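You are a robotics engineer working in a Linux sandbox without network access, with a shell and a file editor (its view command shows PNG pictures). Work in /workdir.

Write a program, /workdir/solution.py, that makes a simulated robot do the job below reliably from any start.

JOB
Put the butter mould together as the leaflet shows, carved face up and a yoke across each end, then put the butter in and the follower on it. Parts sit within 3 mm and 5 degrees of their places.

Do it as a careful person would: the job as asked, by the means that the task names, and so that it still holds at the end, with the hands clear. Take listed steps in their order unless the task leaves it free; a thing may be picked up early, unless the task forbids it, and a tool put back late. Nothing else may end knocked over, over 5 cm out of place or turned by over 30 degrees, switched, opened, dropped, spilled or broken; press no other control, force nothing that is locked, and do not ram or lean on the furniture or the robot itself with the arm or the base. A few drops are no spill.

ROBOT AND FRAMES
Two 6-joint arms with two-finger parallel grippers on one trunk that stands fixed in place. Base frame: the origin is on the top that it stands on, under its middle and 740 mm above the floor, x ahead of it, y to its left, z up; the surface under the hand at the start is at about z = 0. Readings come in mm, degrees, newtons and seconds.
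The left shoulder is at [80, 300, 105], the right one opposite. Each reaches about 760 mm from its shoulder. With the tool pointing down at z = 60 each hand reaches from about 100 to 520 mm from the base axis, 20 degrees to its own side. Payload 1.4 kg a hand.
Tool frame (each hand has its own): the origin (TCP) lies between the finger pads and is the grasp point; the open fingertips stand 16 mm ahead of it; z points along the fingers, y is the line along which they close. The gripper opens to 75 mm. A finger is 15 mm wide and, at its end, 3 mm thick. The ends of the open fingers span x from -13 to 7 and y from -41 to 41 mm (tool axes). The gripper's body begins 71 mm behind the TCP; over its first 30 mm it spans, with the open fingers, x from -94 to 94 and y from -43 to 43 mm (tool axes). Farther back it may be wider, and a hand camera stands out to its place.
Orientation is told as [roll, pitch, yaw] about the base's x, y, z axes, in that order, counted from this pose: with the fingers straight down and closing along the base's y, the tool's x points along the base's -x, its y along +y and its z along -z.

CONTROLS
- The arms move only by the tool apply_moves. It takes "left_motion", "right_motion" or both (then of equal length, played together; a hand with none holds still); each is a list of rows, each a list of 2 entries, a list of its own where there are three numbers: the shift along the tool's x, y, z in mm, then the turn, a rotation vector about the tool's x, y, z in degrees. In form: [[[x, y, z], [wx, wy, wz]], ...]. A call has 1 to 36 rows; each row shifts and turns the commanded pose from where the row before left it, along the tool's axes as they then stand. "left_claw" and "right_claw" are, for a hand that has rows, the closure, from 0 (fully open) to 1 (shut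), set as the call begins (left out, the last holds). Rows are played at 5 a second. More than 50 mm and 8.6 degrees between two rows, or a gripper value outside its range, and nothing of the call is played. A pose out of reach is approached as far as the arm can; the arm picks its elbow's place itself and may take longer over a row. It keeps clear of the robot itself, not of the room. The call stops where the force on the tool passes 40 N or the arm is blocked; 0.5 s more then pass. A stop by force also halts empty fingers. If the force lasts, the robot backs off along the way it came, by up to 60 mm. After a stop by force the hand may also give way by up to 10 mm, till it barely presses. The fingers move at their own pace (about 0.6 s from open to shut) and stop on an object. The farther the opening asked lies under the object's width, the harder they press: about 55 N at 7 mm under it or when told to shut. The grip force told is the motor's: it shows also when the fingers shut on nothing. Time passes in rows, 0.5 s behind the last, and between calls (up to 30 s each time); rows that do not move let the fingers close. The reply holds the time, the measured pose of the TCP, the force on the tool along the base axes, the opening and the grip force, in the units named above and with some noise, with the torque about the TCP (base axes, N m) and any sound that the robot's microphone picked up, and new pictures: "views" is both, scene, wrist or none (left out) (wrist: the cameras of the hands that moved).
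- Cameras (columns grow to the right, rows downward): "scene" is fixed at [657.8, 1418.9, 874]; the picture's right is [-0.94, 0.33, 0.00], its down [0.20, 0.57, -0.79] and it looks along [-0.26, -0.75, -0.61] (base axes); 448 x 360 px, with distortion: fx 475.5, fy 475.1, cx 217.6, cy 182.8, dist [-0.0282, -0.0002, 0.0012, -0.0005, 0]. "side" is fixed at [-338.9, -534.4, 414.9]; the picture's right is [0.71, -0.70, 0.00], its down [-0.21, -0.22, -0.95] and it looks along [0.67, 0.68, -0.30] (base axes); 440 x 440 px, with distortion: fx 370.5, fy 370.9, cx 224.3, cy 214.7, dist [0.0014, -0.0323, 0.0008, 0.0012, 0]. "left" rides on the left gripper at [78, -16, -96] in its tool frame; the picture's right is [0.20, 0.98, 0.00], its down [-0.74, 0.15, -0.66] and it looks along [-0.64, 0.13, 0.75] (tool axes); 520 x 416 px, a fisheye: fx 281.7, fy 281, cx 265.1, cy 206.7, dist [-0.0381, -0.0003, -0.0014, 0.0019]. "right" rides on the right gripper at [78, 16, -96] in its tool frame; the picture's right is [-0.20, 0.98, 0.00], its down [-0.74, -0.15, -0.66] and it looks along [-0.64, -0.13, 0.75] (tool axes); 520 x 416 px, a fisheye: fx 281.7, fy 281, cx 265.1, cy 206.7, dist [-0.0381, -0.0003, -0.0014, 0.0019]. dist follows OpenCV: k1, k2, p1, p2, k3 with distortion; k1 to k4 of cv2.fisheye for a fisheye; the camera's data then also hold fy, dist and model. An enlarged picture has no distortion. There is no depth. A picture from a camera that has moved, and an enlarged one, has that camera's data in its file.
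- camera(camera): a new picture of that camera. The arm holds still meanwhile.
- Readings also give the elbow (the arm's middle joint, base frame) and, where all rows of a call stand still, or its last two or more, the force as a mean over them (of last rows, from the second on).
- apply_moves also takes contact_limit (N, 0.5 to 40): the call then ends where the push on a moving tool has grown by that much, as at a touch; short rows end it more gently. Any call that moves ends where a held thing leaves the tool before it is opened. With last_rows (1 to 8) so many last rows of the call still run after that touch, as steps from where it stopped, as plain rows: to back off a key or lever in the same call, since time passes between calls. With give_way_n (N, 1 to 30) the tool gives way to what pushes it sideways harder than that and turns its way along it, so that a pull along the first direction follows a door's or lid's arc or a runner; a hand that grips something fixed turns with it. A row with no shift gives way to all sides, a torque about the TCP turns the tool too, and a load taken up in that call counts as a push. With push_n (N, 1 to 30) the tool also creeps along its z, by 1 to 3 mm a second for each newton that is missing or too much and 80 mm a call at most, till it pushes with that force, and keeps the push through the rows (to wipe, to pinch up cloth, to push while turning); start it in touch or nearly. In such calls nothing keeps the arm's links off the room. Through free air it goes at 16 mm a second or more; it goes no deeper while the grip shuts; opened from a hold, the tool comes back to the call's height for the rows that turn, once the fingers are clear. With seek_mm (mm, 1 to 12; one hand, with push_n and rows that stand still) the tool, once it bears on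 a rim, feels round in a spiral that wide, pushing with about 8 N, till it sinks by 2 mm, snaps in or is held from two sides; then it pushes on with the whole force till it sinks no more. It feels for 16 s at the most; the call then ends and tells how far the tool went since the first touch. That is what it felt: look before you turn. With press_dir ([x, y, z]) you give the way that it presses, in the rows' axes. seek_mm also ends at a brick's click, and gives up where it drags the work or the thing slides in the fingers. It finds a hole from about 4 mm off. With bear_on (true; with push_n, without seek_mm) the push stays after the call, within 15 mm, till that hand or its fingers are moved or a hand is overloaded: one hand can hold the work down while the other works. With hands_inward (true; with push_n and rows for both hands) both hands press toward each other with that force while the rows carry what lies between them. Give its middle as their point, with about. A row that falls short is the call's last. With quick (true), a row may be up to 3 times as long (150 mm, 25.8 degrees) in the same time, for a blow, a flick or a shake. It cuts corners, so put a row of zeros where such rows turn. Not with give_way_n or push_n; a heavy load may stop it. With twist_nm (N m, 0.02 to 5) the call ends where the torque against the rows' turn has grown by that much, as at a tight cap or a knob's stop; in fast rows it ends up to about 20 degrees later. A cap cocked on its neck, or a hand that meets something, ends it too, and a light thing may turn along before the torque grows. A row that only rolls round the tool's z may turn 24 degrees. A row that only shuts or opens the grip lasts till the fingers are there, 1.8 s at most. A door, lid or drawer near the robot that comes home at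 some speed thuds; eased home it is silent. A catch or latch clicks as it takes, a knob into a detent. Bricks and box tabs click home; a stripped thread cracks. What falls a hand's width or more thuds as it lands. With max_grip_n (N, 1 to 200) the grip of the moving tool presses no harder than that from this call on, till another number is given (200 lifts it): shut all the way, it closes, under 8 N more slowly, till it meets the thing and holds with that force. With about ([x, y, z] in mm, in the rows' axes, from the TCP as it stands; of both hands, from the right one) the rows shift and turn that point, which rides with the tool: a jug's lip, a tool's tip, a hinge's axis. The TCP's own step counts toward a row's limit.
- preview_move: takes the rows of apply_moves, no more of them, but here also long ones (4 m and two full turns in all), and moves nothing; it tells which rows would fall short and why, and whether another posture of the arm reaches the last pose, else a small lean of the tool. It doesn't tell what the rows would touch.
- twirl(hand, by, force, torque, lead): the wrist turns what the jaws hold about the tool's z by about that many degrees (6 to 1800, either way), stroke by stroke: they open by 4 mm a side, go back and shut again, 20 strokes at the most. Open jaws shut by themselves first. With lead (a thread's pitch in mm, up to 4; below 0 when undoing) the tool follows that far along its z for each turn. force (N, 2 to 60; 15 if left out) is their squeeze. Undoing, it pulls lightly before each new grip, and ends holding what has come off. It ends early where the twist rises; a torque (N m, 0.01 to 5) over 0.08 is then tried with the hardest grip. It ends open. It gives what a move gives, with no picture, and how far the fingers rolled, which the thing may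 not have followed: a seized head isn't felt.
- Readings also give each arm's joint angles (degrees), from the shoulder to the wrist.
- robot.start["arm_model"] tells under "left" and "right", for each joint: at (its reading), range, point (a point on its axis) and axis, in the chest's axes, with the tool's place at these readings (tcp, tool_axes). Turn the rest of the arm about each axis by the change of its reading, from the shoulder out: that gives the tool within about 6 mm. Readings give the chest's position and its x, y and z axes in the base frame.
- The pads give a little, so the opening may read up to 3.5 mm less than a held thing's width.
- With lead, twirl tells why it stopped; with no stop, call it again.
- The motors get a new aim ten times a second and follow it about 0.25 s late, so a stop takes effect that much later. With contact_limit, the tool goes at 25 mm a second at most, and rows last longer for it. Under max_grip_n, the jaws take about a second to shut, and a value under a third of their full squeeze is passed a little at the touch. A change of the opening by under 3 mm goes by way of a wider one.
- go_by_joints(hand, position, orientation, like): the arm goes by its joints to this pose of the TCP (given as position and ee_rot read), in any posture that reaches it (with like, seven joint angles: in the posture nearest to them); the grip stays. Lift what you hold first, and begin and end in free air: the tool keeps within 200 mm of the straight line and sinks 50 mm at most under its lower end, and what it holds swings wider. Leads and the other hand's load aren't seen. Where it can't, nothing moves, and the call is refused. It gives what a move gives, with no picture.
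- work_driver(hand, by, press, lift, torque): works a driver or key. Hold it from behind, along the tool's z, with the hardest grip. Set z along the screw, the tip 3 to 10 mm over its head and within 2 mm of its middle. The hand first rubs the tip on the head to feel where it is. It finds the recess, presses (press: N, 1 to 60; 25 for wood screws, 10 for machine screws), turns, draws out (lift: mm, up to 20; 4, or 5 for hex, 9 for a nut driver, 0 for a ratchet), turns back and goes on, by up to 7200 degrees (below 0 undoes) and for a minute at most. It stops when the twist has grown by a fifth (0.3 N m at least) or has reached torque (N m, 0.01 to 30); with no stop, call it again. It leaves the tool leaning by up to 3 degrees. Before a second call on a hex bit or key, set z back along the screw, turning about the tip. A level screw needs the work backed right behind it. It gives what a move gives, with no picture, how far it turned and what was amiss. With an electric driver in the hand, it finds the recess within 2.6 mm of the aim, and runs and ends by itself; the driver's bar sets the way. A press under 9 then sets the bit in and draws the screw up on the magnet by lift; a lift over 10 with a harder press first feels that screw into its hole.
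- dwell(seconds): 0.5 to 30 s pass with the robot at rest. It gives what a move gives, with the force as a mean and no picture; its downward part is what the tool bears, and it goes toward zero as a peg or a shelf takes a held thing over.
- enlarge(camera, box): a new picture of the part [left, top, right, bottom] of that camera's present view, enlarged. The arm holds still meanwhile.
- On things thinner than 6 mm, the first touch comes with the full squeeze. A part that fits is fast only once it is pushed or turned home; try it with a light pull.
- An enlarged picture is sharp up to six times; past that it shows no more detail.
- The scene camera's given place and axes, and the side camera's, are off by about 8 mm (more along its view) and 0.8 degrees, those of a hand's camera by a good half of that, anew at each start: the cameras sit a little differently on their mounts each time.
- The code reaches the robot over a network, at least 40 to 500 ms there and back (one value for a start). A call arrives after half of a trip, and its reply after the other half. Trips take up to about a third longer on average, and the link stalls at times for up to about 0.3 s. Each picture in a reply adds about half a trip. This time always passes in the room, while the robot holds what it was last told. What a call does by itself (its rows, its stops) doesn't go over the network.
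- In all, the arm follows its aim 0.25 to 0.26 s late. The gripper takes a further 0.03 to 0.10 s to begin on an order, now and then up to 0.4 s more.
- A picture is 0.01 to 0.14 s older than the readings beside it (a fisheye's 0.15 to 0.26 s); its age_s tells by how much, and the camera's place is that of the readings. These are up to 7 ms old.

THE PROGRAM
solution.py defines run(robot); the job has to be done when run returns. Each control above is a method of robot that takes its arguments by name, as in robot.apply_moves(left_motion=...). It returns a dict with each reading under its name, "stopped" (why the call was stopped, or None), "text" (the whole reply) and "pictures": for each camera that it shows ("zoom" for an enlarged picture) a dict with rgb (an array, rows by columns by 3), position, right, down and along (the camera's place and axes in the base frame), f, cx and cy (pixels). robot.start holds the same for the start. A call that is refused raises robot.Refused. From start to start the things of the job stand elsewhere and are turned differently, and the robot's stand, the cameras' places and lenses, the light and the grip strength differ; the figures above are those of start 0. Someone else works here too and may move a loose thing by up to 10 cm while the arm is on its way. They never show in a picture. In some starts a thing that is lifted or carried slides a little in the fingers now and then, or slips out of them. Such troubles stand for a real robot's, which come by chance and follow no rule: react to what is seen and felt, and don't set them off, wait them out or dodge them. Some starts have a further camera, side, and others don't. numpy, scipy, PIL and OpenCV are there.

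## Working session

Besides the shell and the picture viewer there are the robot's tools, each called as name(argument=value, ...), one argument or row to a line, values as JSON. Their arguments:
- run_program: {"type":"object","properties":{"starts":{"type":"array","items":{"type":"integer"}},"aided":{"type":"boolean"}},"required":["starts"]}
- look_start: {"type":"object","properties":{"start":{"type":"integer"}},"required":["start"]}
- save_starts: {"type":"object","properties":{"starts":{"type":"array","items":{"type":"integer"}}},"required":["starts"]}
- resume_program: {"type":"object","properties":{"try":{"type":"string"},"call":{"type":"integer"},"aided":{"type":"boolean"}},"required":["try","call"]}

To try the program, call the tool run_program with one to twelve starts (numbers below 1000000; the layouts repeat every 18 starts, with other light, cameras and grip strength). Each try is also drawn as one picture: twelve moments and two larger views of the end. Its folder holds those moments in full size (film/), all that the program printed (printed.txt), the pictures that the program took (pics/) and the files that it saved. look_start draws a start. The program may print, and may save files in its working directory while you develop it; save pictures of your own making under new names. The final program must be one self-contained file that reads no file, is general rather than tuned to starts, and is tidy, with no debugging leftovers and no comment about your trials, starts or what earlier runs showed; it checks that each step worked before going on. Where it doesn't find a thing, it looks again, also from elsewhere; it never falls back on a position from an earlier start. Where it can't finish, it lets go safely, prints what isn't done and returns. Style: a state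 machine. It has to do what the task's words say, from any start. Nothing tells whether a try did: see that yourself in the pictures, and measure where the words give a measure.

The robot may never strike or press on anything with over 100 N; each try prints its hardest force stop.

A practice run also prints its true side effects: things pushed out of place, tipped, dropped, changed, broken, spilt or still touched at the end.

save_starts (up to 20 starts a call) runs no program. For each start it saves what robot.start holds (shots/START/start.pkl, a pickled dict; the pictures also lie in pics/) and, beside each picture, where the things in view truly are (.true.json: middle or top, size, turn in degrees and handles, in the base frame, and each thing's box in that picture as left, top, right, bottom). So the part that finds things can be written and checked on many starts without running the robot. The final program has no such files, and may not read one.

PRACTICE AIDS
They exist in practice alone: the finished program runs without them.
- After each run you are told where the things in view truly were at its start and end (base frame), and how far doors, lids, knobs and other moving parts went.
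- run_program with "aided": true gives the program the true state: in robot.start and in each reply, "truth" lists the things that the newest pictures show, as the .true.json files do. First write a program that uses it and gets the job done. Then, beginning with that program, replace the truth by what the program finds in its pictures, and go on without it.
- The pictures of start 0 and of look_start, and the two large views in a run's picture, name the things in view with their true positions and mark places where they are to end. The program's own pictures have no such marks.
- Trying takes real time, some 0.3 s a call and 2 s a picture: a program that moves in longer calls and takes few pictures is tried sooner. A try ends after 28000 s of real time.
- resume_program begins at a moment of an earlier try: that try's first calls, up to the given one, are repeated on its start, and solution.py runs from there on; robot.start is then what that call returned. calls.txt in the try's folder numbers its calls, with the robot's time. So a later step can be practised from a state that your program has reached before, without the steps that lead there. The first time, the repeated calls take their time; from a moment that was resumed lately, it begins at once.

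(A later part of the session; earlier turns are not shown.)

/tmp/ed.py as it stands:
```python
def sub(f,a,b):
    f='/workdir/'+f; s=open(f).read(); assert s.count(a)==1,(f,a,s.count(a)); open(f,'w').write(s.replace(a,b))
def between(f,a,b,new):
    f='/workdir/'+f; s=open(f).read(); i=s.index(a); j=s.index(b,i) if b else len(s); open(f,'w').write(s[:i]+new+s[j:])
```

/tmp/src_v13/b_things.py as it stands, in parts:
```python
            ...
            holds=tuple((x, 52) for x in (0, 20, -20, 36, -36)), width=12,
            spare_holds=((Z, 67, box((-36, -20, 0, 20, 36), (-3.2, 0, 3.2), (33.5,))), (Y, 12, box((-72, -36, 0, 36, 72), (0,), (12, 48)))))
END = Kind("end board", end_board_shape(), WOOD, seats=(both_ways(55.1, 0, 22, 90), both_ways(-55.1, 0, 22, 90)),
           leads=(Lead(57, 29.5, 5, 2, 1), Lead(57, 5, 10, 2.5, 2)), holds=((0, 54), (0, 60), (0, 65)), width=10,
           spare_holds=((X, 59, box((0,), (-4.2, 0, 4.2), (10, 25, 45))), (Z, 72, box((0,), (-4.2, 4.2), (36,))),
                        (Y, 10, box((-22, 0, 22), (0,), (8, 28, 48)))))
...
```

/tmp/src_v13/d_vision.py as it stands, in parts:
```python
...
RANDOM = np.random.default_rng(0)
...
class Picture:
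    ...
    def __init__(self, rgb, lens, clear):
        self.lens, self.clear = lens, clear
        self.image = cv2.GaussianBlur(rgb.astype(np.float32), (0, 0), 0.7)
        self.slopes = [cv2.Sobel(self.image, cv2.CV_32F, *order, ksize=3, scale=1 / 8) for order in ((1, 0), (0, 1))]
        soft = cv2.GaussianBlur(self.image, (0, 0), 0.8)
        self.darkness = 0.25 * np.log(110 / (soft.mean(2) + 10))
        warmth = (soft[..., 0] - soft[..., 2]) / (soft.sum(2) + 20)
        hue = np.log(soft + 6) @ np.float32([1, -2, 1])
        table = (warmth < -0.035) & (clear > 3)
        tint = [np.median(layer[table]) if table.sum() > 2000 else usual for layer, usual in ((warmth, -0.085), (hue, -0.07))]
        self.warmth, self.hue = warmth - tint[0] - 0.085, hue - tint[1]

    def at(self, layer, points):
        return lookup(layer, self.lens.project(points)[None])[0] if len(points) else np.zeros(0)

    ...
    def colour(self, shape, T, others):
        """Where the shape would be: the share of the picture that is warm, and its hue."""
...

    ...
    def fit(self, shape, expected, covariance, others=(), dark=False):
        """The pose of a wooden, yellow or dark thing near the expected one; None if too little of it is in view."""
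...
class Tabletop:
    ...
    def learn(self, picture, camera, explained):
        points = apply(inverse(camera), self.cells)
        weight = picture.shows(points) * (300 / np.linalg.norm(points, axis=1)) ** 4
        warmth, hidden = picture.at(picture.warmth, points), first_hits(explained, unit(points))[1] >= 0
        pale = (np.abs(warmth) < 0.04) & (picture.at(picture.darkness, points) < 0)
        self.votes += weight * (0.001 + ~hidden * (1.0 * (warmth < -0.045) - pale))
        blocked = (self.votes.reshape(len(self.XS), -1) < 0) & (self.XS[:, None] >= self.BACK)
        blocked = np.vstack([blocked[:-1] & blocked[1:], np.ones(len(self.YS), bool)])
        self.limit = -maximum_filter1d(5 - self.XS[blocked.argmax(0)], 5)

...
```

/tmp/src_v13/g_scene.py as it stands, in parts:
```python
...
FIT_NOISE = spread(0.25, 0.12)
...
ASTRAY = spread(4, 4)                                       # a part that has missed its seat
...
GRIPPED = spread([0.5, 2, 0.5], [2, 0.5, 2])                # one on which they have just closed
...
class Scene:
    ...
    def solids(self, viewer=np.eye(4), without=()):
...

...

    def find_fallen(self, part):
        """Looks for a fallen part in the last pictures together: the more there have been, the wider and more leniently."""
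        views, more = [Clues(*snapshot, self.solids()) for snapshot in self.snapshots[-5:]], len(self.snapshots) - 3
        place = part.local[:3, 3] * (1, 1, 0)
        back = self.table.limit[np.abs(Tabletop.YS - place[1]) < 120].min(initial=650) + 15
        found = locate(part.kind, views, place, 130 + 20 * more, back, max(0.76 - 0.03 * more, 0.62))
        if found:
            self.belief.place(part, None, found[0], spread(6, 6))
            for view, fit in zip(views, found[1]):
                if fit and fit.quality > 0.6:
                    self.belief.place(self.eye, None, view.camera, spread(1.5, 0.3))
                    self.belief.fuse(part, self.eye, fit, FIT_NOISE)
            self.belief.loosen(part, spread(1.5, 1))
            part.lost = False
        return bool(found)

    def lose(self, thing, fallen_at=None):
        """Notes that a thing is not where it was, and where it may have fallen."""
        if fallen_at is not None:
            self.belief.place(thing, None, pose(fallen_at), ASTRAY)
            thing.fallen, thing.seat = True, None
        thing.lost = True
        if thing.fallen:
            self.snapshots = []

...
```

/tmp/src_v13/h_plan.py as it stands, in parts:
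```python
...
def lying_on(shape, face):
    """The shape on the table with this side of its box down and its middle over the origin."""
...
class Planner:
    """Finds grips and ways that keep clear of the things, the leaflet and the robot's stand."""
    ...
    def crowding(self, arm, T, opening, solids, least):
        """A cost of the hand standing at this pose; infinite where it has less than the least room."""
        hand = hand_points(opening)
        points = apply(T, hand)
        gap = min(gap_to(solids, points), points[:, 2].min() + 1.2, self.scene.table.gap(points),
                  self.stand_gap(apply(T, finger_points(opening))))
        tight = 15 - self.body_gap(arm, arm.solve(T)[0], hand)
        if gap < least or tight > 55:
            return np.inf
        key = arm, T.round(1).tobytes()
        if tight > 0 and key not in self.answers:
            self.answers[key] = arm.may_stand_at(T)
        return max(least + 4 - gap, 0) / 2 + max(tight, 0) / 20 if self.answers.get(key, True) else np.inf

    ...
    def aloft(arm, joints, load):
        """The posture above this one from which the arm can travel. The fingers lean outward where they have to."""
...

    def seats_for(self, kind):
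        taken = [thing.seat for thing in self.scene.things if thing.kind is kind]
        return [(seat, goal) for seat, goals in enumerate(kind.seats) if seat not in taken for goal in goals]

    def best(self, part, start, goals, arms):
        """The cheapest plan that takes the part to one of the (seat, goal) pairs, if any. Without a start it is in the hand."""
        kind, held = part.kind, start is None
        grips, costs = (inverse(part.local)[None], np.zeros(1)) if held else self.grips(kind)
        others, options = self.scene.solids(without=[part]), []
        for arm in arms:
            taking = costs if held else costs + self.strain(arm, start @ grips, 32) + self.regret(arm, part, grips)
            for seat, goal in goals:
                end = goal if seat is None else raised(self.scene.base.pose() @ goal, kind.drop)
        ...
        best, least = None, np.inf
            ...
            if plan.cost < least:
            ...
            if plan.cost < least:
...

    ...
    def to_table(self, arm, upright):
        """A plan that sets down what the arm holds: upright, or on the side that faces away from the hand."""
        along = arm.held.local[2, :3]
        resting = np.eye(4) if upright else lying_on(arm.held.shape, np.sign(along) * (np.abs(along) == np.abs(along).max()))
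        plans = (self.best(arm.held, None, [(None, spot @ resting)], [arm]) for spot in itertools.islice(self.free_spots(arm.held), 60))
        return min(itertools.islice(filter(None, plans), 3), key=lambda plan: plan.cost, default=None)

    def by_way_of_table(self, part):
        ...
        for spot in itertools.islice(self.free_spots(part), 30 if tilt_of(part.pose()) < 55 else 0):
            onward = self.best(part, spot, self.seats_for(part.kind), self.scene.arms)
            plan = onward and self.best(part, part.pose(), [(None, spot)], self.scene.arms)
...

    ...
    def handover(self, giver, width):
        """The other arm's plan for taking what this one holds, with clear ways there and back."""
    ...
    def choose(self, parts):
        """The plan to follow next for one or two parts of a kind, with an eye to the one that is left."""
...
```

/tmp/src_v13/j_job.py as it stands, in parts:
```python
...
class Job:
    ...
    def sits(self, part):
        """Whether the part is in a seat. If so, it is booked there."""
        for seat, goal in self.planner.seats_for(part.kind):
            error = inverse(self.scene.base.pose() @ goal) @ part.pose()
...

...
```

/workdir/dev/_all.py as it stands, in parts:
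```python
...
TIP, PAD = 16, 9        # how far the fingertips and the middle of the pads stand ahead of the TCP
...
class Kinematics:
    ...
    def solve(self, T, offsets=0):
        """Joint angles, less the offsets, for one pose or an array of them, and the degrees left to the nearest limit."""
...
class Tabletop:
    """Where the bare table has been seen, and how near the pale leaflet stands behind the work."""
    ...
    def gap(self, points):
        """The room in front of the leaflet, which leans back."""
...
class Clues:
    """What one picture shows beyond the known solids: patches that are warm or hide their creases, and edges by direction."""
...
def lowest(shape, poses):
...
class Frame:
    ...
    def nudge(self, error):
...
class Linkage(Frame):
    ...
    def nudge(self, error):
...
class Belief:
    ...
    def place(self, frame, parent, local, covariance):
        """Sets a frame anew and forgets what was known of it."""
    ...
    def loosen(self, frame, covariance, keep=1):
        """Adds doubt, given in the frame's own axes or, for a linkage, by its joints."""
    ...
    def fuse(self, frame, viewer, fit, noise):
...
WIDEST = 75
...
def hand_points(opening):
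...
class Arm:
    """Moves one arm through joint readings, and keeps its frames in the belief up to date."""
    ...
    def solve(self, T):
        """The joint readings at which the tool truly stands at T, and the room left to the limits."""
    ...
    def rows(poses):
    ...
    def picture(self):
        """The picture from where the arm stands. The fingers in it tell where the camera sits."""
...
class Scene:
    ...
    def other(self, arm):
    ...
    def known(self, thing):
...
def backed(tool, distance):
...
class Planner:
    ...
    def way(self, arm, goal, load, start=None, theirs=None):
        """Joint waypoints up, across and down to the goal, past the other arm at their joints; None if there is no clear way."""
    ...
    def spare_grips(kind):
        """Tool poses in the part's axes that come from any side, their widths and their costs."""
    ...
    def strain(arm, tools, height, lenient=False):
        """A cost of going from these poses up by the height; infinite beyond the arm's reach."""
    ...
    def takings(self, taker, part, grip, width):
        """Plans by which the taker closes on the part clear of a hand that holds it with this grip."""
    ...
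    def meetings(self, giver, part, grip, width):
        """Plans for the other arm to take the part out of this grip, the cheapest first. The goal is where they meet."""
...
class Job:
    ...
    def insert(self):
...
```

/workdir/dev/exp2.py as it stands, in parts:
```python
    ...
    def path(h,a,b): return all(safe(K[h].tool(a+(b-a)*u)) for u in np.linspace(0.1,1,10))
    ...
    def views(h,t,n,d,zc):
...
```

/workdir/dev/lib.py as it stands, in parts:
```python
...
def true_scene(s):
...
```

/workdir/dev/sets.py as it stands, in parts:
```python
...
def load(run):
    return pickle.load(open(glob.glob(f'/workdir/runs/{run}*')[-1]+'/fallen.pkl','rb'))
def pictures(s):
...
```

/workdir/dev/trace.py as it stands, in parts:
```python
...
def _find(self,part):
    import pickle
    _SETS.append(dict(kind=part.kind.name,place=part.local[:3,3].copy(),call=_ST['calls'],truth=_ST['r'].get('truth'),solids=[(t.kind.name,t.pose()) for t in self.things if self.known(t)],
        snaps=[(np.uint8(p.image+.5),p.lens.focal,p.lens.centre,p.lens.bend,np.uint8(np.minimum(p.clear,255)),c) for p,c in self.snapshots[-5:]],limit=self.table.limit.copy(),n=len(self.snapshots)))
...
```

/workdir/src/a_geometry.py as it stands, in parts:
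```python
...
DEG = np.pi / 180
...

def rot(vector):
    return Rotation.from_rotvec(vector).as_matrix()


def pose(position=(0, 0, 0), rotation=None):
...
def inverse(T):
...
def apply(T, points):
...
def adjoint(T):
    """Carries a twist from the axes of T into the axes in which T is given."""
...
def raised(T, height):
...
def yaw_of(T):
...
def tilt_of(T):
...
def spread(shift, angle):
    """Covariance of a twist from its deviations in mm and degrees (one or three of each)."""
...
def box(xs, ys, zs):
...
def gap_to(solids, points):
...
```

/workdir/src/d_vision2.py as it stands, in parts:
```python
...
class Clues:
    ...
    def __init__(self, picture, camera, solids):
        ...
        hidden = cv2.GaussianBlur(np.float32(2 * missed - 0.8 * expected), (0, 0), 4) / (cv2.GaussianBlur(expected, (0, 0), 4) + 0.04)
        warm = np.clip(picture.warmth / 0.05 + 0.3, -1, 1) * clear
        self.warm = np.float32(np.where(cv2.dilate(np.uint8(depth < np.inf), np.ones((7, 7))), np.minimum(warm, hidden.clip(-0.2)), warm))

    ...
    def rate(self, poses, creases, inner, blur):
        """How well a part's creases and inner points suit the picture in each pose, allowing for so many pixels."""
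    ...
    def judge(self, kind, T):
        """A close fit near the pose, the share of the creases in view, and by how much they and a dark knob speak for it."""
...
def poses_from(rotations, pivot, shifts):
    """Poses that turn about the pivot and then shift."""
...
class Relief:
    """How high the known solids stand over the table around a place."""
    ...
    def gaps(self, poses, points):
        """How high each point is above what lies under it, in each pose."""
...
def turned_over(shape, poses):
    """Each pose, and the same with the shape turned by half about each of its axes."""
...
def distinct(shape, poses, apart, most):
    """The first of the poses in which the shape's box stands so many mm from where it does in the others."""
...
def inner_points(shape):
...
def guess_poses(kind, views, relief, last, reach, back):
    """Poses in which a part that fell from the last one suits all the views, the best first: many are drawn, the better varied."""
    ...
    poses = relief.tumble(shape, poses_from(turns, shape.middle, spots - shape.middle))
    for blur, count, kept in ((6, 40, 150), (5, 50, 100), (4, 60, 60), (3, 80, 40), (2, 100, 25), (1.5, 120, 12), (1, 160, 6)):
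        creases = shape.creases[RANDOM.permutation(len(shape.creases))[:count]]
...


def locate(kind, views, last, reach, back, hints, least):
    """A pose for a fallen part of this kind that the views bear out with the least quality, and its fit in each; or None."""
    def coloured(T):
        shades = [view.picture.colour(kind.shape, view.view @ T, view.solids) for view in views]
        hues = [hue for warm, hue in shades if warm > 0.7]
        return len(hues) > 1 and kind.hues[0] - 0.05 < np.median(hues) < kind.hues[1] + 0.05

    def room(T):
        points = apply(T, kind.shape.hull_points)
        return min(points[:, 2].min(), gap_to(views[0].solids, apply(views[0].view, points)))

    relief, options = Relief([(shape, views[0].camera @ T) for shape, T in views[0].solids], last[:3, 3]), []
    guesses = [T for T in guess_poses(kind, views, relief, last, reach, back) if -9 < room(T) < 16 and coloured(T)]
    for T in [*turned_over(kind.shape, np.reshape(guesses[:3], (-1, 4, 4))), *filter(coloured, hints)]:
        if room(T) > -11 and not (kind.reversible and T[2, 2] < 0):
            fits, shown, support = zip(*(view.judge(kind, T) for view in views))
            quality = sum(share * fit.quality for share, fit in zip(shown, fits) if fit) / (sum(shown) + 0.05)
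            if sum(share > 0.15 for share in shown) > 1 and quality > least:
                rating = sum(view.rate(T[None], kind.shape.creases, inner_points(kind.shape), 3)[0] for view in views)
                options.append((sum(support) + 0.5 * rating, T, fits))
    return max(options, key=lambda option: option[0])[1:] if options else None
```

View /tmp/show.png

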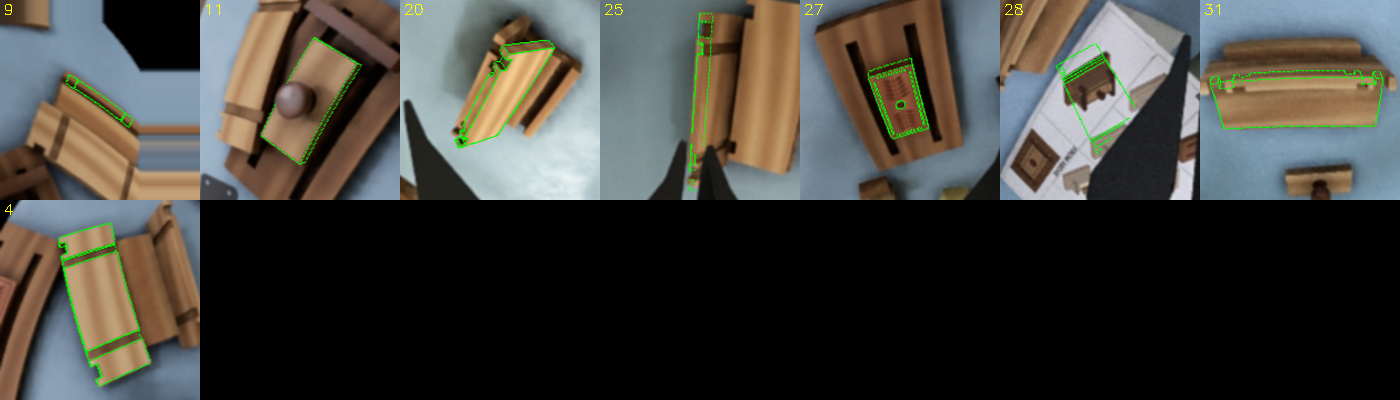

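```bash
cd /workdir; cat > /tmp/e3.py <<'E'
import sys; sys.path.insert(0,'/tmp')
from ed import *
f='src/d_vision2.py'
sub(f,"        warm = np.clip(picture.warmth / 0.05 + 0.3, -1, 1) * clear\n","        warm = np.where(picture.pale, -1, np.clip(picture.warmth / 0.05 + 0.3, -1, 1)) * clear\n")
sub('src/d_vision.py',"        self.warmth, self.hue = warmth - tint[0] - 0.085, hue - tint[1]\n","        self.warmth, self.hue = warmth - tint[0] - 0.085, hue - tint[1]\n        self.pale = np.float32((np.abs(self.warmth) < 0.04) & (self.darkness < 0))\n")
sub('src/d_vision.py',"        pale = (np.abs(warmth) < 0.04) & (picture.at(picture.darkness, points) < 0)\n        self.votes += weight * (0.001 + ~hidden * (1.0 * (warmth < -0.045) - pale))","        self.votes += weight * (0.001 + ~hidden * ((warmth < -0.045) - picture.at(picture.pale, points)))")
between(f,"    for blur, count, kept in","def locate(",'''    for blur, count, kept in ((6, 40, 75), (5, 50, 50), (4, 60, 30), (3, 80, 20), (2, 100, 12), (1.5, 120, 8), (1, 160, 6)):
        creases, middles = shape.creases[RANDOM.permutation(len(shape.creases))[:count]], poses[:, :3, :3] @ shape.middle + poses[:, :3, 3]
        score = sum(view.rate(poses, creases, inner[:count // 2], blur) for view in views)
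        score -= 0.02 * np.abs(relief.gaps(poses, shape.hull_points).min(1)).clip(1 + blur / 2, 12)
        score -= 0.06 * np.linalg.norm(middles[:, :2] - last[:2, 3], axis=1) / reach + 0.05 * (middles[:, 0] - back).clip(0)
        ranked = poses[np.argsort(-score)[:3300]]
        varied = distinct(shape, ranked, 20, kept)
        best = np.vstack([varied, distinct(shape, ranked, 4 + blur, kept)])
        poses = np.repeat(turned_over(shape, best), 400 // kept, axis=0)
        jitter = RANDOM.normal(0, 0.6 * blur, (len(poses), 6)) * RANDOM.random((len(poses), 1)) ** 0.5
        poses = np.vstack([best, poses @ poses_from(rot(jitter[:, 3:] / np.sqrt(half @ half - half ** 2)), shape.middle, jitter[:, :3])])
    return varied


''')
between(f,"def locate(",None,'''def locate(kind, views, last, reach, back, hints, least):
    """A pose for a fallen part of this kind that the views bear out with the least quality, and its fit in each; or None."""
    shape, relief = kind.shape, Relief([(shape, views[0].camera @ T) for shape, T in views[0].solids], last[:3, 3])

    def plausible(T):
        points = apply(T, shape.hull_points)
        room = min(points[:, 2].min(), gap_to(views[0].solids, apply(views[0].view, points)))
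        hues = [hue for warm, hue in (view.picture.colour(shape, view.view @ T, view.solids) for view in views) if warm > 0.7]
        return -10 < room < 16 and len(hues) > 1 and kind.hues[0] - 0.05 < np.median(hues) < kind.hues[1] + 0.05

    def verdict(T):
        fits, shown, support = zip(*(view.judge(kind, T) for view in views))
        quality = sum(share * fit.quality for share, fit in zip(shown, fits) if fit) / (sum(shown) + 0.05)
        rating = sum(view.rate(T[None], shape.creases, inner_points(shape), 3)[0] for view in views)
        return sum(support) + 0.5 * rating, quality * (sum(share > 0.15 for share in shown) > 1), T, fits

    verdicts = [verdict(T) for T in [*guess_poses(kind, views, relief, last, reach, back), *hints] if plausible(T)]
    for _, _, T, _ in sorted(verdicts, key=lambda entry: -entry[1])[:2]:
        verdicts += map(verdict, filter(plausible, turned_over(shape, T[None])[1:] if not kind.reversible else []))
    _, _, T, fits = max((entry for entry in verdicts if entry[1] > least), key=lambda entry: entry[0], default=[None] * 4)
    if fits and kind.reversible and T[2, 2] < 0:
        _, _, T, fits = verdict(turned_over(shape, T[None])[1])
    return fits and (T, fits)
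''')
E
python3 /tmp/e3.py; cd dev; timeout 570 python3 bench.py
```

```text
20 side board 14s none  BAD guesses [(11, 0.95, -0.05), (42, 0.81, -0.01), (19, 0.69, -0.04), (16, 0.64, -0.04)]
22 yoke 12s err 5 tilt 103/90 q 0.84 0.67 0.75 0.90  BAD guesses [(5, 2.21, 0.2), (17, 1.38, 0.21), (195, 1.59, 0.12), (267, 1.21, 0.11)]
25 side board 13s none  BAD guesses [(79, 0.93, 0.0), (77, 0.64, -0.0), (88, 0.6, -0.01), (73, 0.57, 0.0)]
29 of 32 mean 11.2s
```

View /tmp/show.png

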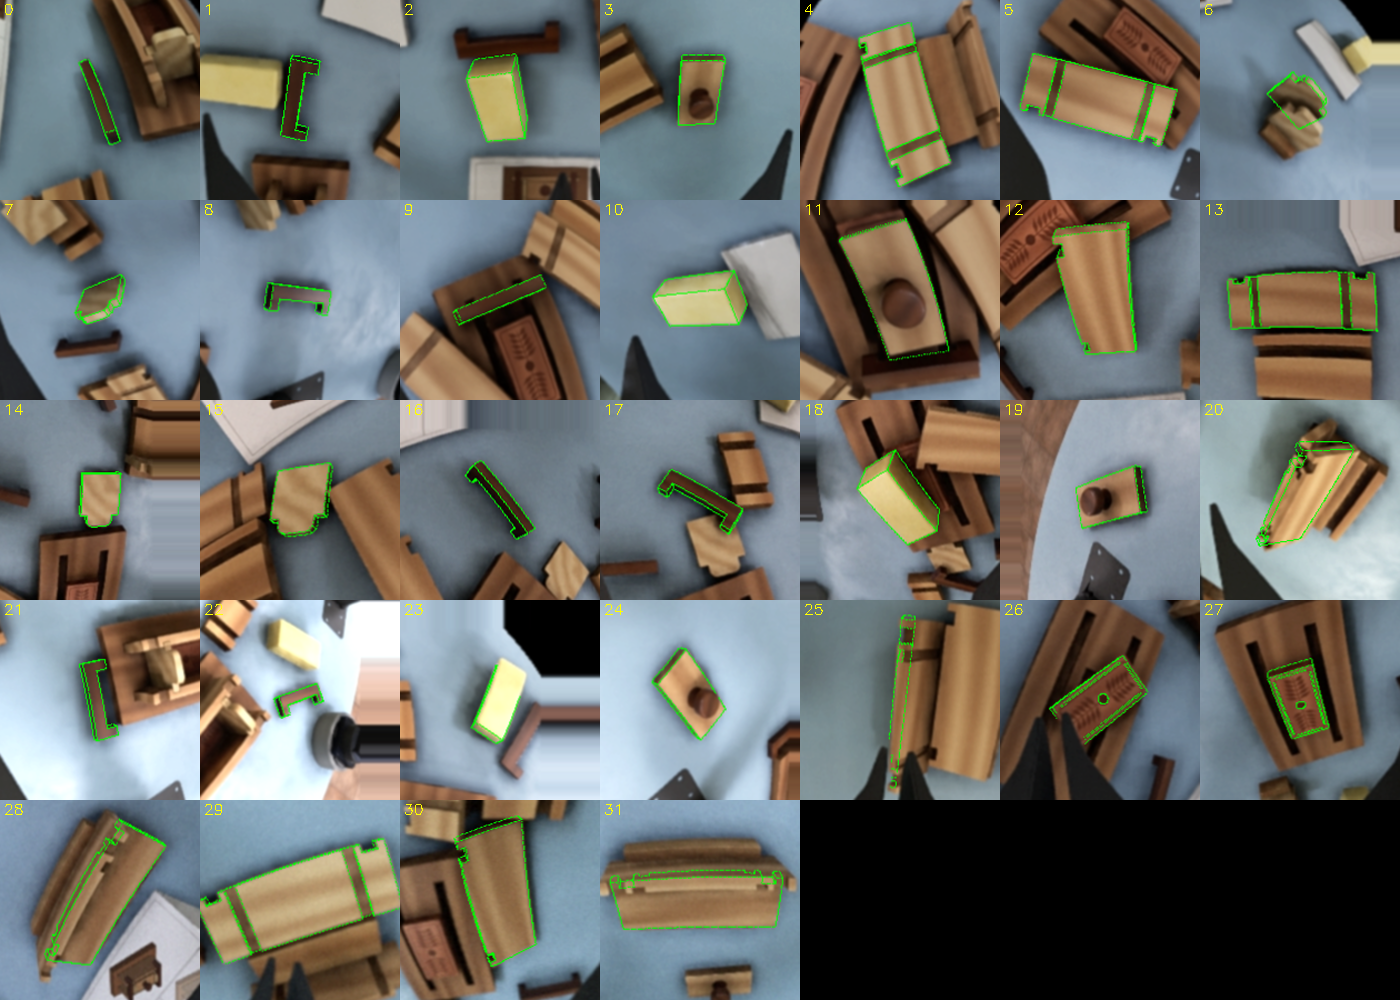

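```bash
cd /workdir; cat > /tmp/e4.py <<'E'
import sys; sys.path.insert(0,'/tmp')
from ed import *
f='src/g_scene.py'
between(f,"    def find_fallen(","        if found:",'''    def free_seats(self, kind):
        """The numbers of the seats that are left for parts of this kind, each with a pose on the base."""
        taken = [thing.seat for thing in self.things if thing.kind is kind]
        return [(seat, goal) for seat, goals in enumerate(kind.seats) if seat not in taken for goal in goals]

    def find_fallen(self, part):
        """Looks for a fallen part in the last pictures together: the more there have been, the wider and more leniently."""
        views, more = [Clues(*snapshot, self.solids()) for snapshot in self.snapshots[-5:]], len(self.snapshots) - 3
        back = self.table.limit[np.abs(Tabletop.YS - part.local[1, 3]) < 120].min(initial=650) + 15
        hints = [self.base.pose() @ goal for _, goal in self.free_seats(part.kind)]
        found = locate(part.kind, views, part.local, 60 + 15 * more, back, hints, max(0.78 - 0.03 * more, 0.66))
''')
sub(f,"self.belief.place(thing, None, pose(fallen_at), ASTRAY)","self.belief.place(thing, None, pose(fallen_at, thing.pose()[:3, :3]), ASTRAY)")
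f='src/h_plan.py'
between(f,"    def seats_for(","    def best(","")
for g in ('src/h_plan.py','src/j_job.py','dev/trace.py'):
    s=open('/workdir/'+g).read().replace('self.planner.seats_for(','self.scene.free_seats(').replace('self.seats_for(','self.scene.free_seats('); open('/workdir/'+g,'w').write(s)
sub('dev/trace.py',"place=part.local[:3,3].copy(),","place=part.local[:3,3].copy(),heading=yaw_of(part.local),")
E
python3 /tmp/e4.py; cat > dev/right2.py <<'E'
"""plans for the parts of the bench"""
from sets import *
from multiprocessing import Pool
B=pickle.load(open('/workdir/dev/bench.pkl','rb')); F=pickle.load(open('/workdir/dev/bfound.pkl','rb')); Arm.may_stand_at=fake_oracle
def setup(i):
    s=B[i]; sc=true_scene(int(s['name'])); P=Planner(sc); left=list(s['solids'])
    for t in sc.things:
        k=next((k for k,(n,T) in enumerate(left) if n==t.kind.name),None); t.lost=k is None
        if k is not None: sc.belief.place(t,None,left.pop(k)[1],spread(1,1))
    sc.base.lost=False
    part=next(t for t in sc.things if t.kind.name==s['kind'] and t.lost); T=F[i]
    V=[Clues(p,c,solids(s)) for p,c in pictures(s)[:4]]; sc.belief.place(part,None,T,spread(6,6))
    for v in V:
        f=v.judge(part.kind,T)[0]
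        if f and f.quality>.6: sc.belief.place(sc.eye,None,v.camera,spread(1.5,.3)); sc.belief.fuse(part,sc.eye,f,FIT_NOISE)
    part.lost=False; part.fallen=True
    for a in sc.arms: a.linkage.readings=a.rest; a.linkage.nudge(0)
    return sc,P,part
def go(i):
    sc,P,part=setup(i); T=part.pose()
    t0=time.process_time(); p=P.choose([part]); t1=time.process_time(); out=''
    if p and p.righting:
        a=p.arm; a.linkage.readings=P.aloft(a,a.solve(T@p.grip)[0],hand_points(75)); a.linkage.nudge(0); a.opening=p.width; a.held=part; sc.belief.place(part,a.tool,inverse(p.grip),GRIPPED)
        h=P.handover(a,p.width); out='%s w%d/%d -> '%(apply(p.grip,[0,0,PAD]).round(),p.width,p.opening)+('%s lean %.0f cost %.1f at %s'%(apply(h.grip,[0,0,PAD]).round(),180-tilt_of(h.grip),h.cost,h.goal[:3,3].round()) if h else 'NONE')
    print(i,part.kind.name,'tilt %.0f low %.1f'%(tilt_of(T),lowest(part.shape,T[None])[0]),'%.1f+%.1fs'%(t1-t0,time.process_time()-t1),p and '%s seat %s cost %.1f'%(p.arm.hand,p.seat,p.cost),out,flush=True)
if __name__=='__main__': Pool(2).map(go,list(map(int,sys.argv[1:])) or sorted(F),1)
E
cd dev; timeout 570 python3 right2.py | sort -n
```

```text
0 yoke tilt 3 low -1.9 0.1+0.0s left seat 0 cost 2.0 
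1 yoke tilt 94 low -1.8 1.0+0.0s None 
2 butter tilt 1 low -4.4 0.0+0.0s right seat 0 cost 2.4 
3 follower tilt 2 low -2.9 0.0+0.0s left seat 0 cost 0.4 
4 side board tilt 91 low 22.3 2.4+0.5s left seat None cost 39.6 [-20.  -3.  34.] w67/75 -> [20.  0. 52.] lean 7 cost 9.5 at [293.  75. 132.]
5 side board tilt 105 low 1.6 2.1+0.7s left seat None cost 40.6 [36. -3. 34.] w67/75 -> [-36.   0.  52.] lean 0 cost 10.6 at [189.  65. 136.]
6 end board tilt 1 low 21.7 0.3+0.0s left seat 0 cost 6.2 
7 end board tilt 0 low -1.0 0.0+0.0s left seat 0 cost 2.1 
8 yoke tilt 97 low -2.7 0.8+0.0s None 
9 yoke tilt 2 low 20.9 0.0+0.0s left seat 0 cost 0.2 
10 butter tilt 6 low -2.9 0.0+0.0s left seat 0 cost 1.6 
11 follower tilt 2 low 36.3 0.0+0.0s left seat 0 cost 0.1 
12 side board tilt 90 low -0.0 2.3+0.3s left seat None cost 36.6 [36.  0. 34.] w67/75 -> [-20.   0.  52.] lean 0 cost 8.9 at [402.  -8. 183.]
13 side board tilt 92 low -2.1 0.4+0.0s None 
14 end board tilt 90 low -3.6 0.8+0.0s None 
15 end board tilt 90 low -1.9 0.5+0.0s None 
16 yoke tilt 0 low -3.0 0.0+0.0s left seat 0 cost 0.1 
17 yoke tilt 94 low -1.9 2.4+3.3s right seat None cost 40.2 [ 0.  2. 24.] w17/43 -> NONE
18 butter tilt 1 low 31.5 0.0+0.0s left seat 0 cost 1.3 
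19 follower tilt 0 low 0.8 0.0+0.0s left seat 0 cost 0.7 
20 side board tilt 38 low 35.0 3.8+1.0s left seat None cost 37.7 [-20.  -3.  34.] w67/75 -> NONE
21 yoke tilt 87 low -2.0 0.5+0.0s None 
22 yoke tilt 95 low 0.2 1.6+0.4s right seat None cost 35.3 [44.  2. 16.] w32/58 -> [-24.   0.  31.] lean 7 cost 4.2 at [235. -41. 139.]
23 butter tilt 90 low -1.4 0.6+0.2s right seat None cost 37.9 [-34. -10.  18.] w36/48 -> [ 0.  0. 32.] lean 7 cost 5.4 at [280.  20. 173.]
24 follower tilt 1 low 1.7 0.0+0.0s left seat 0 cost 0.3 
26 print block tilt 2 low 21.6 0.0+0.0s left seat 0 cost 0.7 
27 print block tilt 6 low 17.8 0.2+0.0s left seat 0 cost 3.2 
28 side board tilt 88 low 20.6 2.2+0.0s None 
29 side board tilt 113 low 0.8 0.9+0.0s None 
30 side board tilt 68 low 0.5 1.8+0.0s None 
31 side board tilt 89 low 19.3 1.6+0.0s None 
```

```bash
cd /workdir; cat src/e_belief.py | sed -n 1,93p
```

```text
# ---------------------------------------------------------------- what is believed

class Frame:
    """A pose within a parent frame, or within the base frame. Its error is a twist in the parent's axes."""

    parent = local = span = None

    def lineage(self):
        return (self.parent.lineage() if self.parent else []) + [self]

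    def pose(self):
        return self.parent.pose() @ self.local if self.parent else self.local

    def basis(self):
        """What its error does to it, as a twist in its own axes."""
        return adjoint(inverse(self.local))

    def nudge(self, error):
        self.local = self.local @ from_twist(self.basis() @ error)


class Linkage(Frame):
    """The tool as the joints carry it. Its error is how far each joint stands from its reading."""

    def __init__(self, kinematics):
        self.kinematics, self.readings, self.offsets = kinematics, np.zeros(6), np.zeros(6)

    def basis(self):
        return self.kinematics.jacobian(self.readings + self.offsets)

    def nudge(self, error):
        self.offsets = self.offsets + error
        self.local = self.kinematics.tool(self.readings + self.offsets)


class Belief:
    """An iterated Kalman filter over a tree of frames: it calibrates the arms while it locates the things."""

    def __init__(self):
        self.frames, self.covariance = [], np.zeros((0, 0))
        self.ground = Frame()
        self.place(self.ground, None, np.eye(4), np.zeros((6, 6)))

    def place(self, frame, parent, local, covariance):
        """Sets a frame anew and forgets what was known of it."""
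        if frame.span is None:
            frame.span = slice(len(self.covariance), len(self.covariance) + 6)
            self.frames.append(frame)
            self.covariance = np.pad(self.covariance, (0, 6))
        frame.parent, frame.local = parent, local
        self.loosen(frame, covariance, keep=0)

    def loosen(self, frame, covariance, keep=1):
        """Adds doubt, given in the frame's own axes or, for a linkage, by its joints."""
        carry = np.eye(6) if isinstance(frame, Linkage) else adjoint(frame.local)
        self.covariance[frame.span] *= keep
        self.covariance[:, frame.span] *= keep
        self.covariance[frame.span, frame.span] += carry @ covariance @ carry.T

    def _relation(self, frame, viewer):
        J = np.zeros((6, len(self.covariance)))
        for sign, end in ((1, frame), (-1, viewer)):
            for link in end.lineage():
                J[:, link.span] += sign * adjoint(link.pose()) @ link.basis()
        return inverse(viewer.pose()) @ frame.pose(), adjoint(inverse(frame.pose())) @ J

    def expect(self, frame, viewer):
        """The frame's pose in the viewer's axes, and its covariance."""
        T, J = self._relation(frame, viewer)
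        return T, J @ self.covariance @ J.T

    def surprise(self, frame, viewer, fit, noise):
        """By how many deviations the fit lies off what was expected."""
        T, covariance = self.expect(frame, viewer)
        error = to_twist(inverse(fit.pose) @ T)
        return np.sqrt(error @ np.linalg.solve(np.eye(6) + fit.information @ (covariance + noise), fit.information @ error))

    def fuse(self, frame, viewer, fit, noise):
        damping = np.linalg.inv(np.eye(6) + fit.information @ noise)
        information, pull = damping @ fit.information, damping @ fit.pull
        total = np.zeros(len(self.covariance))
        for _ in range(3):
            T, J = self._relation(frame, viewer)
            shared = self.covariance @ J.T
            gain = shared @ np.linalg.inv(np.eye(6) + information @ J @ shared)
            step = gain @ (pull - information @ (to_twist(inverse(fit.pose) @ T) - J @ total)) - total
            for each in self.frames:
                each.nudge(step[each.span])
            total += step
        self.covariance -= gain @ information @ shared.T
        self.covariance = (self.covariance + self.covariance.T) / 2
```

```bash
cd /workdir; cat > /tmp/e5.py <<'E'
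import sys; sys.path.insert(0,'/tmp')
from ed import *
f='src/g_scene.py'
sub(f,'''            self.belief.loosen(part, spread(1.5, 1))
            part.lost = False
        return bool(found)
''','''            self.bed(part)
            part.lost = False
        return bool(found)

    def bed(self, part):
        """A fallen part that is about as low as the table rests on it, and lies flat unless it clearly leans."""
        T, shape, doubt = part.pose(), part.shape, spread(2, 1.5)
        if lowest(shape, T[None])[0] < 5:
            levelled = T @ poses_from(Rotation.align_vectors([T[2, :3]], [nearest_axis(T[2, :3])])[0].as_matrix()[None], shape.middle, 0)[0]
            if np.abs(apply(T, shape.corners) - apply(levelled, shape.corners)).max() < 3.2:
                T, doubt = levelled, spread([2, 2, 0.3], [0.3, 0.3, 1.5])
            T = raised(T, -lowest(shape, T[None])[0])
        carry = adjoint(pose(rotation=T[:3, :3].T))
        self.belief.place(part, None, T, carry @ doubt @ carry.T)
''')
sub('src/a_geometry.py','def rot(vector):','''def nearest_axis(vector):
    return np.sign(vector) * np.eye(3)[np.abs(vector).argmax()]


def rot(vector):''')
f='src/h_plan.py'
sub(f,'''        along = arm.held.local[2, :3]
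        resting = np.eye(4) if upright else lying_on(arm.held.shape, np.sign(along) * (np.abs(along) == np.abs(along).max()))
''','''        resting = np.eye(4) if upright else lying_on(arm.held.shape, nearest_axis(arm.held.local[2, :3]))
''')
sub(f,"points[:, 2].min() + 1.2,","points[:, 2].min() + 2,")
f='src/b_things.py'
sub(f,"spare_holds=((Z, 67, box((-36, -20, 0, 20, 36), (-3.2, 0, 3.2), (33.5,))), (Y, 12, box((-72, -36, 0, 36, 72), (0,), (12, 48)))))",
"spare_holds=((Z, 67, box((-86, -58, -30, 0, 30, 58, 86), (-5.5, -2.5, 2.5, 5.5), (33.5,))),\n                         (Y, 12, box((-72, -36, 0, 36, 72), (0,), (12, 48)))))")
sub(f,"(X, 59, box((0,), (-4.2, 0, 4.2), (10, 25, 45))), (Z, 72, box((0,), (-4.2, 4.2), (36,))),","(X, 59, box((0,), (-5.5, -3.5, 0, 3.5, 5.5), (5, 25, 50))), (Z, 72, box((0,), (-3.5, 3.5), (36,))),")
sub('dev/right2.py',"    part.lost=False; part.fallen=True","    sc.bed(part); part.lost=False; part.fallen=True")
E
python3 /tmp/e5.py; cd dev; timeout 570 python3 right2.py 1 4 5 8 12 13 14 15 17 20 21 22 23 28 29 30 31| sort -n
```

```text
1 yoke tilt 90 low 0.0 1.6+0.4s right seat None cost 40.5 [-44.  -2.  16.] w32/44 -> [24.  0. 31.] lean 14 cost 5.1 at [216. -31. 155.]
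4 side board tilt 91 low 22.3 2.4+0.4s left seat None cost 38.7 [-30.  -6.  34.] w67/75 -> [20.  0. 52.] lean 0 cost 9.5 at [285.  12. 162.]
5 side board tilt 105 low 0.0 2.3+4.9s left seat None cost 39.0 [58. -2. 34.] w67/75 -> NONE
8 yoke tilt 90 low 0.0 2.3+0.3s left seat None cost 38.7 [-44.  -2.  16.] w32/58 -> [ 0.  0. 29.] lean 14 cost 8.2 at [276.  63. 149.]
12 side board tilt 90 low 0.0 2.6+0.4s left seat None cost 36.2 [30. -2. 34.] w67/75 -> [-36.   0.  52.] lean 0 cost 9.7 at [311. 135. 143.]
13 side board tilt 90 low 0.0 0.8+0.0s None 
14 end board tilt 90 low 0.0 1.4+0.1s left seat None cost 58.8 [ 0.  6. 50.] w59/75 -> NONE
15 end board tilt 90 low 0.0 0.7+0.0s None 
17 yoke tilt 94 low 0.0 2.2+0.3s left seat None cost 37.3 [24.  2. 24.] w17/43 -> [-24.   0.  31.] lean 0 cost 9.5 at [280.  97. 140.]
20 side board tilt 38 low 35.1 4.9+1.9s left seat None cost 37.3 [-30.  -6.  34.] w67/75 -> NONE
21 yoke tilt 90 low 0.0 1.0+1.5s left seat None cost 42.2 [ 0.  2. 24.] w17/29 -> [44.  0. 31.] lean 14 cost 10.1 at [180.  -5. 139.]
22 yoke tilt 90 low 0.0 2.1+0.4s right seat None cost 35.0 [44.  2. 16.] w32/58 -> [-24.   0.  31.] lean 14 cost 4.9 at [204. -73. 158.]
23 butter tilt 90 low 0.0 0.9+0.3s right seat None cost 37.0 [-34. -10.  18.] w36/48 -> [ 0.  0. 32.] lean 21 cost 5.8 at [242.  73. 142.]
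28 side board tilt 88 low 20.5 4.6+0.0s None 
29 side board tilt 113 low 0.0 4.1+0.9s left seat None cost 37.5 [-30.  -6.  34.] w67/75 -> [36.  0. 52.] lean 21 cost 6.0 at [257.   6. 142.]
30 side board tilt 68 low 0.0 2.8+0.0s None 
31 side board tilt 89 low 19.3 2.7+0.0s None 
```

```bash
cd /workdir/dev; cat > /tmp/t.py <<'E'
import sys; sys.path.insert(0,'/workdir/dev'); I=list(map(int,sys.argv[1:])); sys.argv=sys.argv[:1]
from right2 import *
for i in I:
    sc,P,part=setup(i); T=part.pose(); G,W,C=P.spare_grips(part.kind); others=[t for t in sc.things if sc.known(t) and t is not part]
    slant=np.arccos(np.clip(-(T@G)[:,2,2],-1,1))/DEG; rows=[]
    for k in np.flatnonzero(slant<62):
        st=min(P.strain(a,(T@G[k])[None],32)[0] for a in sc.arms)
        pts=apply(T@G[k],hand_points(min(W[k]+12,75))); g=[(gap_to([(t.shape,t.pose())],pts),t.kind.name) for t in others]+[(pts[:,2].min()+2,'table'),(sc.table.gap(pts),'leaflet'),(gap_to([(part.shape,T)],pts)+2,'self')]
        rows.append((min(g)[0],st,apply(G[k],[0,0,PAD]).round(),W[k],round(slant[k]),min(g)[1]))
    rows.sort(key=lambda r:-r[0]); print(i,part.kind.name,apply(T,part.shape.middle).round(),len(rows))
    for r in rows[:3]+[r for r in rows if r[1]<np.inf][:3]: print('   %.1f strain %.1f'%r[:2],*r[2:])
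E
timeout 500 python3 /tmp/t.py 13 15 30 28 31
```

```text
13 side board [506. 551.   6.] 504
   6.0 strain inf [-86.  -6.  34.] 67 0 self
   5.2 strain inf [-86.  -6.  34.] 67 15 table
   4.9 strain inf [-86.  -6.  34.] 67 15 table
   -1.5 strain 0.1 [-30.  -6.  34.] 67 30 side board holder
   -2.0 strain 0.1 [-30.  -2.  34.] 67 30 side board holder
   -4.1 strain 0.0 [-30.   2.  34.] 67 30 table
15 end board [441. 437.   5.] 306
   3.5 strain inf [ 0. -4. 36.] 72 0 self
   2.2 strain inf [ 0. -4. 36.] 72 15 table
   1.9 strain 0.0 [ 0. -4. 36.] 72 15 table
   1.9 strain 0.0 [ 0. -4. 36.] 72 15 table
   1.9 strain 0.0 [ 0. -5.  5.] 59 30 side board
   0.9 strain 0.0 [ 0. -4. 36.] 72 30 table
30 side board [394. 192.  18.] 392
   4.1 strain inf [-58.   6.  34.] 67 22 table
   4.1 strain inf [-58.   6.  34.] 67 22 table
   4.0 strain inf [-30.   6.  34.] 67 22 table
   2.8 strain 5.1 [-30.   6.  34.] 67 26 table
   2.8 strain 4.2 [ 0.  6. 34.] 67 26 table
   2.7 strain 3.5 [30.  6. 34.] 67 26 table
28 side board [427. 231.  28.] 504
   -3.5 strain 0.0 [-86.  -6.  34.] 67 2 side board
   -3.5 strain 0.0 [-86.   2.  34.] 67 2 side board
   -3.5 strain 0.0 [-86.  -2.  34.] 67 2 side board
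   -3.5 strain 0.0 [-86.  -6.  34.] 67 2 side board
   -3.5 strain 0.0 [-86.   2.  34.] 67 2 side board
   -3.5 strain 0.0 [-86.  -2.  34.] 67 2 side board
31 side board [361. 185.  26.] 504
   -3.4 strain inf [86.  6. 34.] 67 45 side board
   -3.7 strain 0.0 [-86.   6.  34.] 67 30 side board
   -3.7 strain 0.8 [86.  5. 34.] 67 30 side board
   -3.7 strain 0.0 [-86.   6.  34.] 67 30 side board
   -3.7 strain 0.8 [86.  5. 34.] 67 30 side board
   -3.7 strain 0.0 [-86.   5.  34.] 67 45 side board
```

```bash
cd /workdir/dev; cat > /tmp/t2.py <<'E'
import sys; sys.path.insert(0,'/workdir/dev'); I=list(map(int,sys.argv[1:])); sys.argv=sys.argv[:1]
from right2 import *
for i in I:
    sc,P,part=setup(i); T=part.pose(); p=P.choose([part]); a=p.arm
    a.linkage.readings=P.aloft(a,a.solve(T@p.grip)[0],hand_points(75)); a.linkage.nudge(0); a.opening=p.width; a.held=part; sc.belief.place(part,a.tool,inverse(p.grip),GRIPPED)
    print(i,part.kind.name,apply(p.grip,[0,0,PAD]).round(),'takings',[(apply(t.grip,[0,0,PAD]).round().tolist(),round(180-tilt_of(t.grip)),round(t.cost,1)) for t in P.takings(sc.other(a),part,p.grip,p.width)])
    out=[]
    for plan in itertools.islice(P.meetings(a,part,p.grip,p.width),15):
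        ours,withdrawn=(a.solve(backed(plan.goal@p.grip,b))[0] for b in (0,35)); theirs,waiting=(plan.arm.solve(backed(plan.goal@plan.grip,b))[0] for b in (0,70))
        out.append(''.join('01'[bool(w)] for w in (P.way(a,ours,a.load(),theirs=plan.arm.joints),P.way(plan.arm,waiting,hand_points(plan.opening),theirs=ours),P.way(a,a.rest,hand_points(WIDEST),withdrawn,theirs))))
    print('   ',out)
E
timeout 500 python3 /tmp/t2.py 5 20 14 17 21
```

```text
5 side board [58. -2. 34.] takings [([0.0, 0.0, 52.0], 0, np.float64(4.7)), ([0.0, 0.0, 52.0], 7, np.float64(4.9)), ([0.0, 0.0, 52.0], 7, np.float64(5.0)), ([-20.0, 0.0, 52.0], 7, np.float64(5.4)), ([-20.0, 0.0, 52.0], 0, np.float64(5.5)), ([-20.0, 0.0, 52.0], 14, np.float64(5.7))]
    ['110', '110', '110', '110', '110', '110', '111', '111', '111']
20 side board [-30.  -6.  34.] takings [([20.0, 0.0, 52.0], 0, np.float64(0.6)), ([20.0, 0.0, 52.0], 7, np.float64(0.7)), ([20.0, 0.0, 52.0], 7, np.float64(0.7)), ([20.0, 0.0, 52.0], 14, np.float64(1.0)), ([20.0, 0.0, 52.0], 21, np.float64(1.5)), ([36.0, 0.0, 52.0], 0, np.float64(1.9))]
    ['110', '110', '110', '110', '111', '110', '110', '110']
14 end board [ 0.  6. 50.] takings []
    []
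17 yoke [24.  2. 24.] takings [([-24.0, 0.0, 31.0], 0, np.float64(6.1)), ([-24.0, 0.0, 31.0], 7, np.float64(6.6)), ([-24.0, 0.0, 31.0], 7, np.float64(7.9)), ([-44.0, 0.0, 31.0], 7, np.float64(8.0)), ([-44.0, 0.0, 31.0], 0, np.float64(8.1)), ([-24.0, 0.0, 31.0], 14, np.float64(8.1))]
    ['111', '111', '111', '111', '111', '111', '111', '111', '111', '111', '111', '111', '111', '111', '111']
21 yoke [ 0.  2. 24.] takings [([44.0, 0.0, 31.0], 7, np.float64(4.7)), ([44.0, 0.0, 31.0], 14, np.float64(4.7)), ([44.0, 0.0, 31.0], 0, np.float64(5.2)), ([44.0, 0.0, 31.0], 21, np.float64(5.2)), ([44.0, 0.0, 31.0], 14, np.float64(7.0)), ([44.0, 0.0, 31.0], 7, np.float64(7.1))]
    ['110', '110', '110', '110', '110', '110', '110', '111', '110', '110', '110', '110', '111', '110', '110']
```

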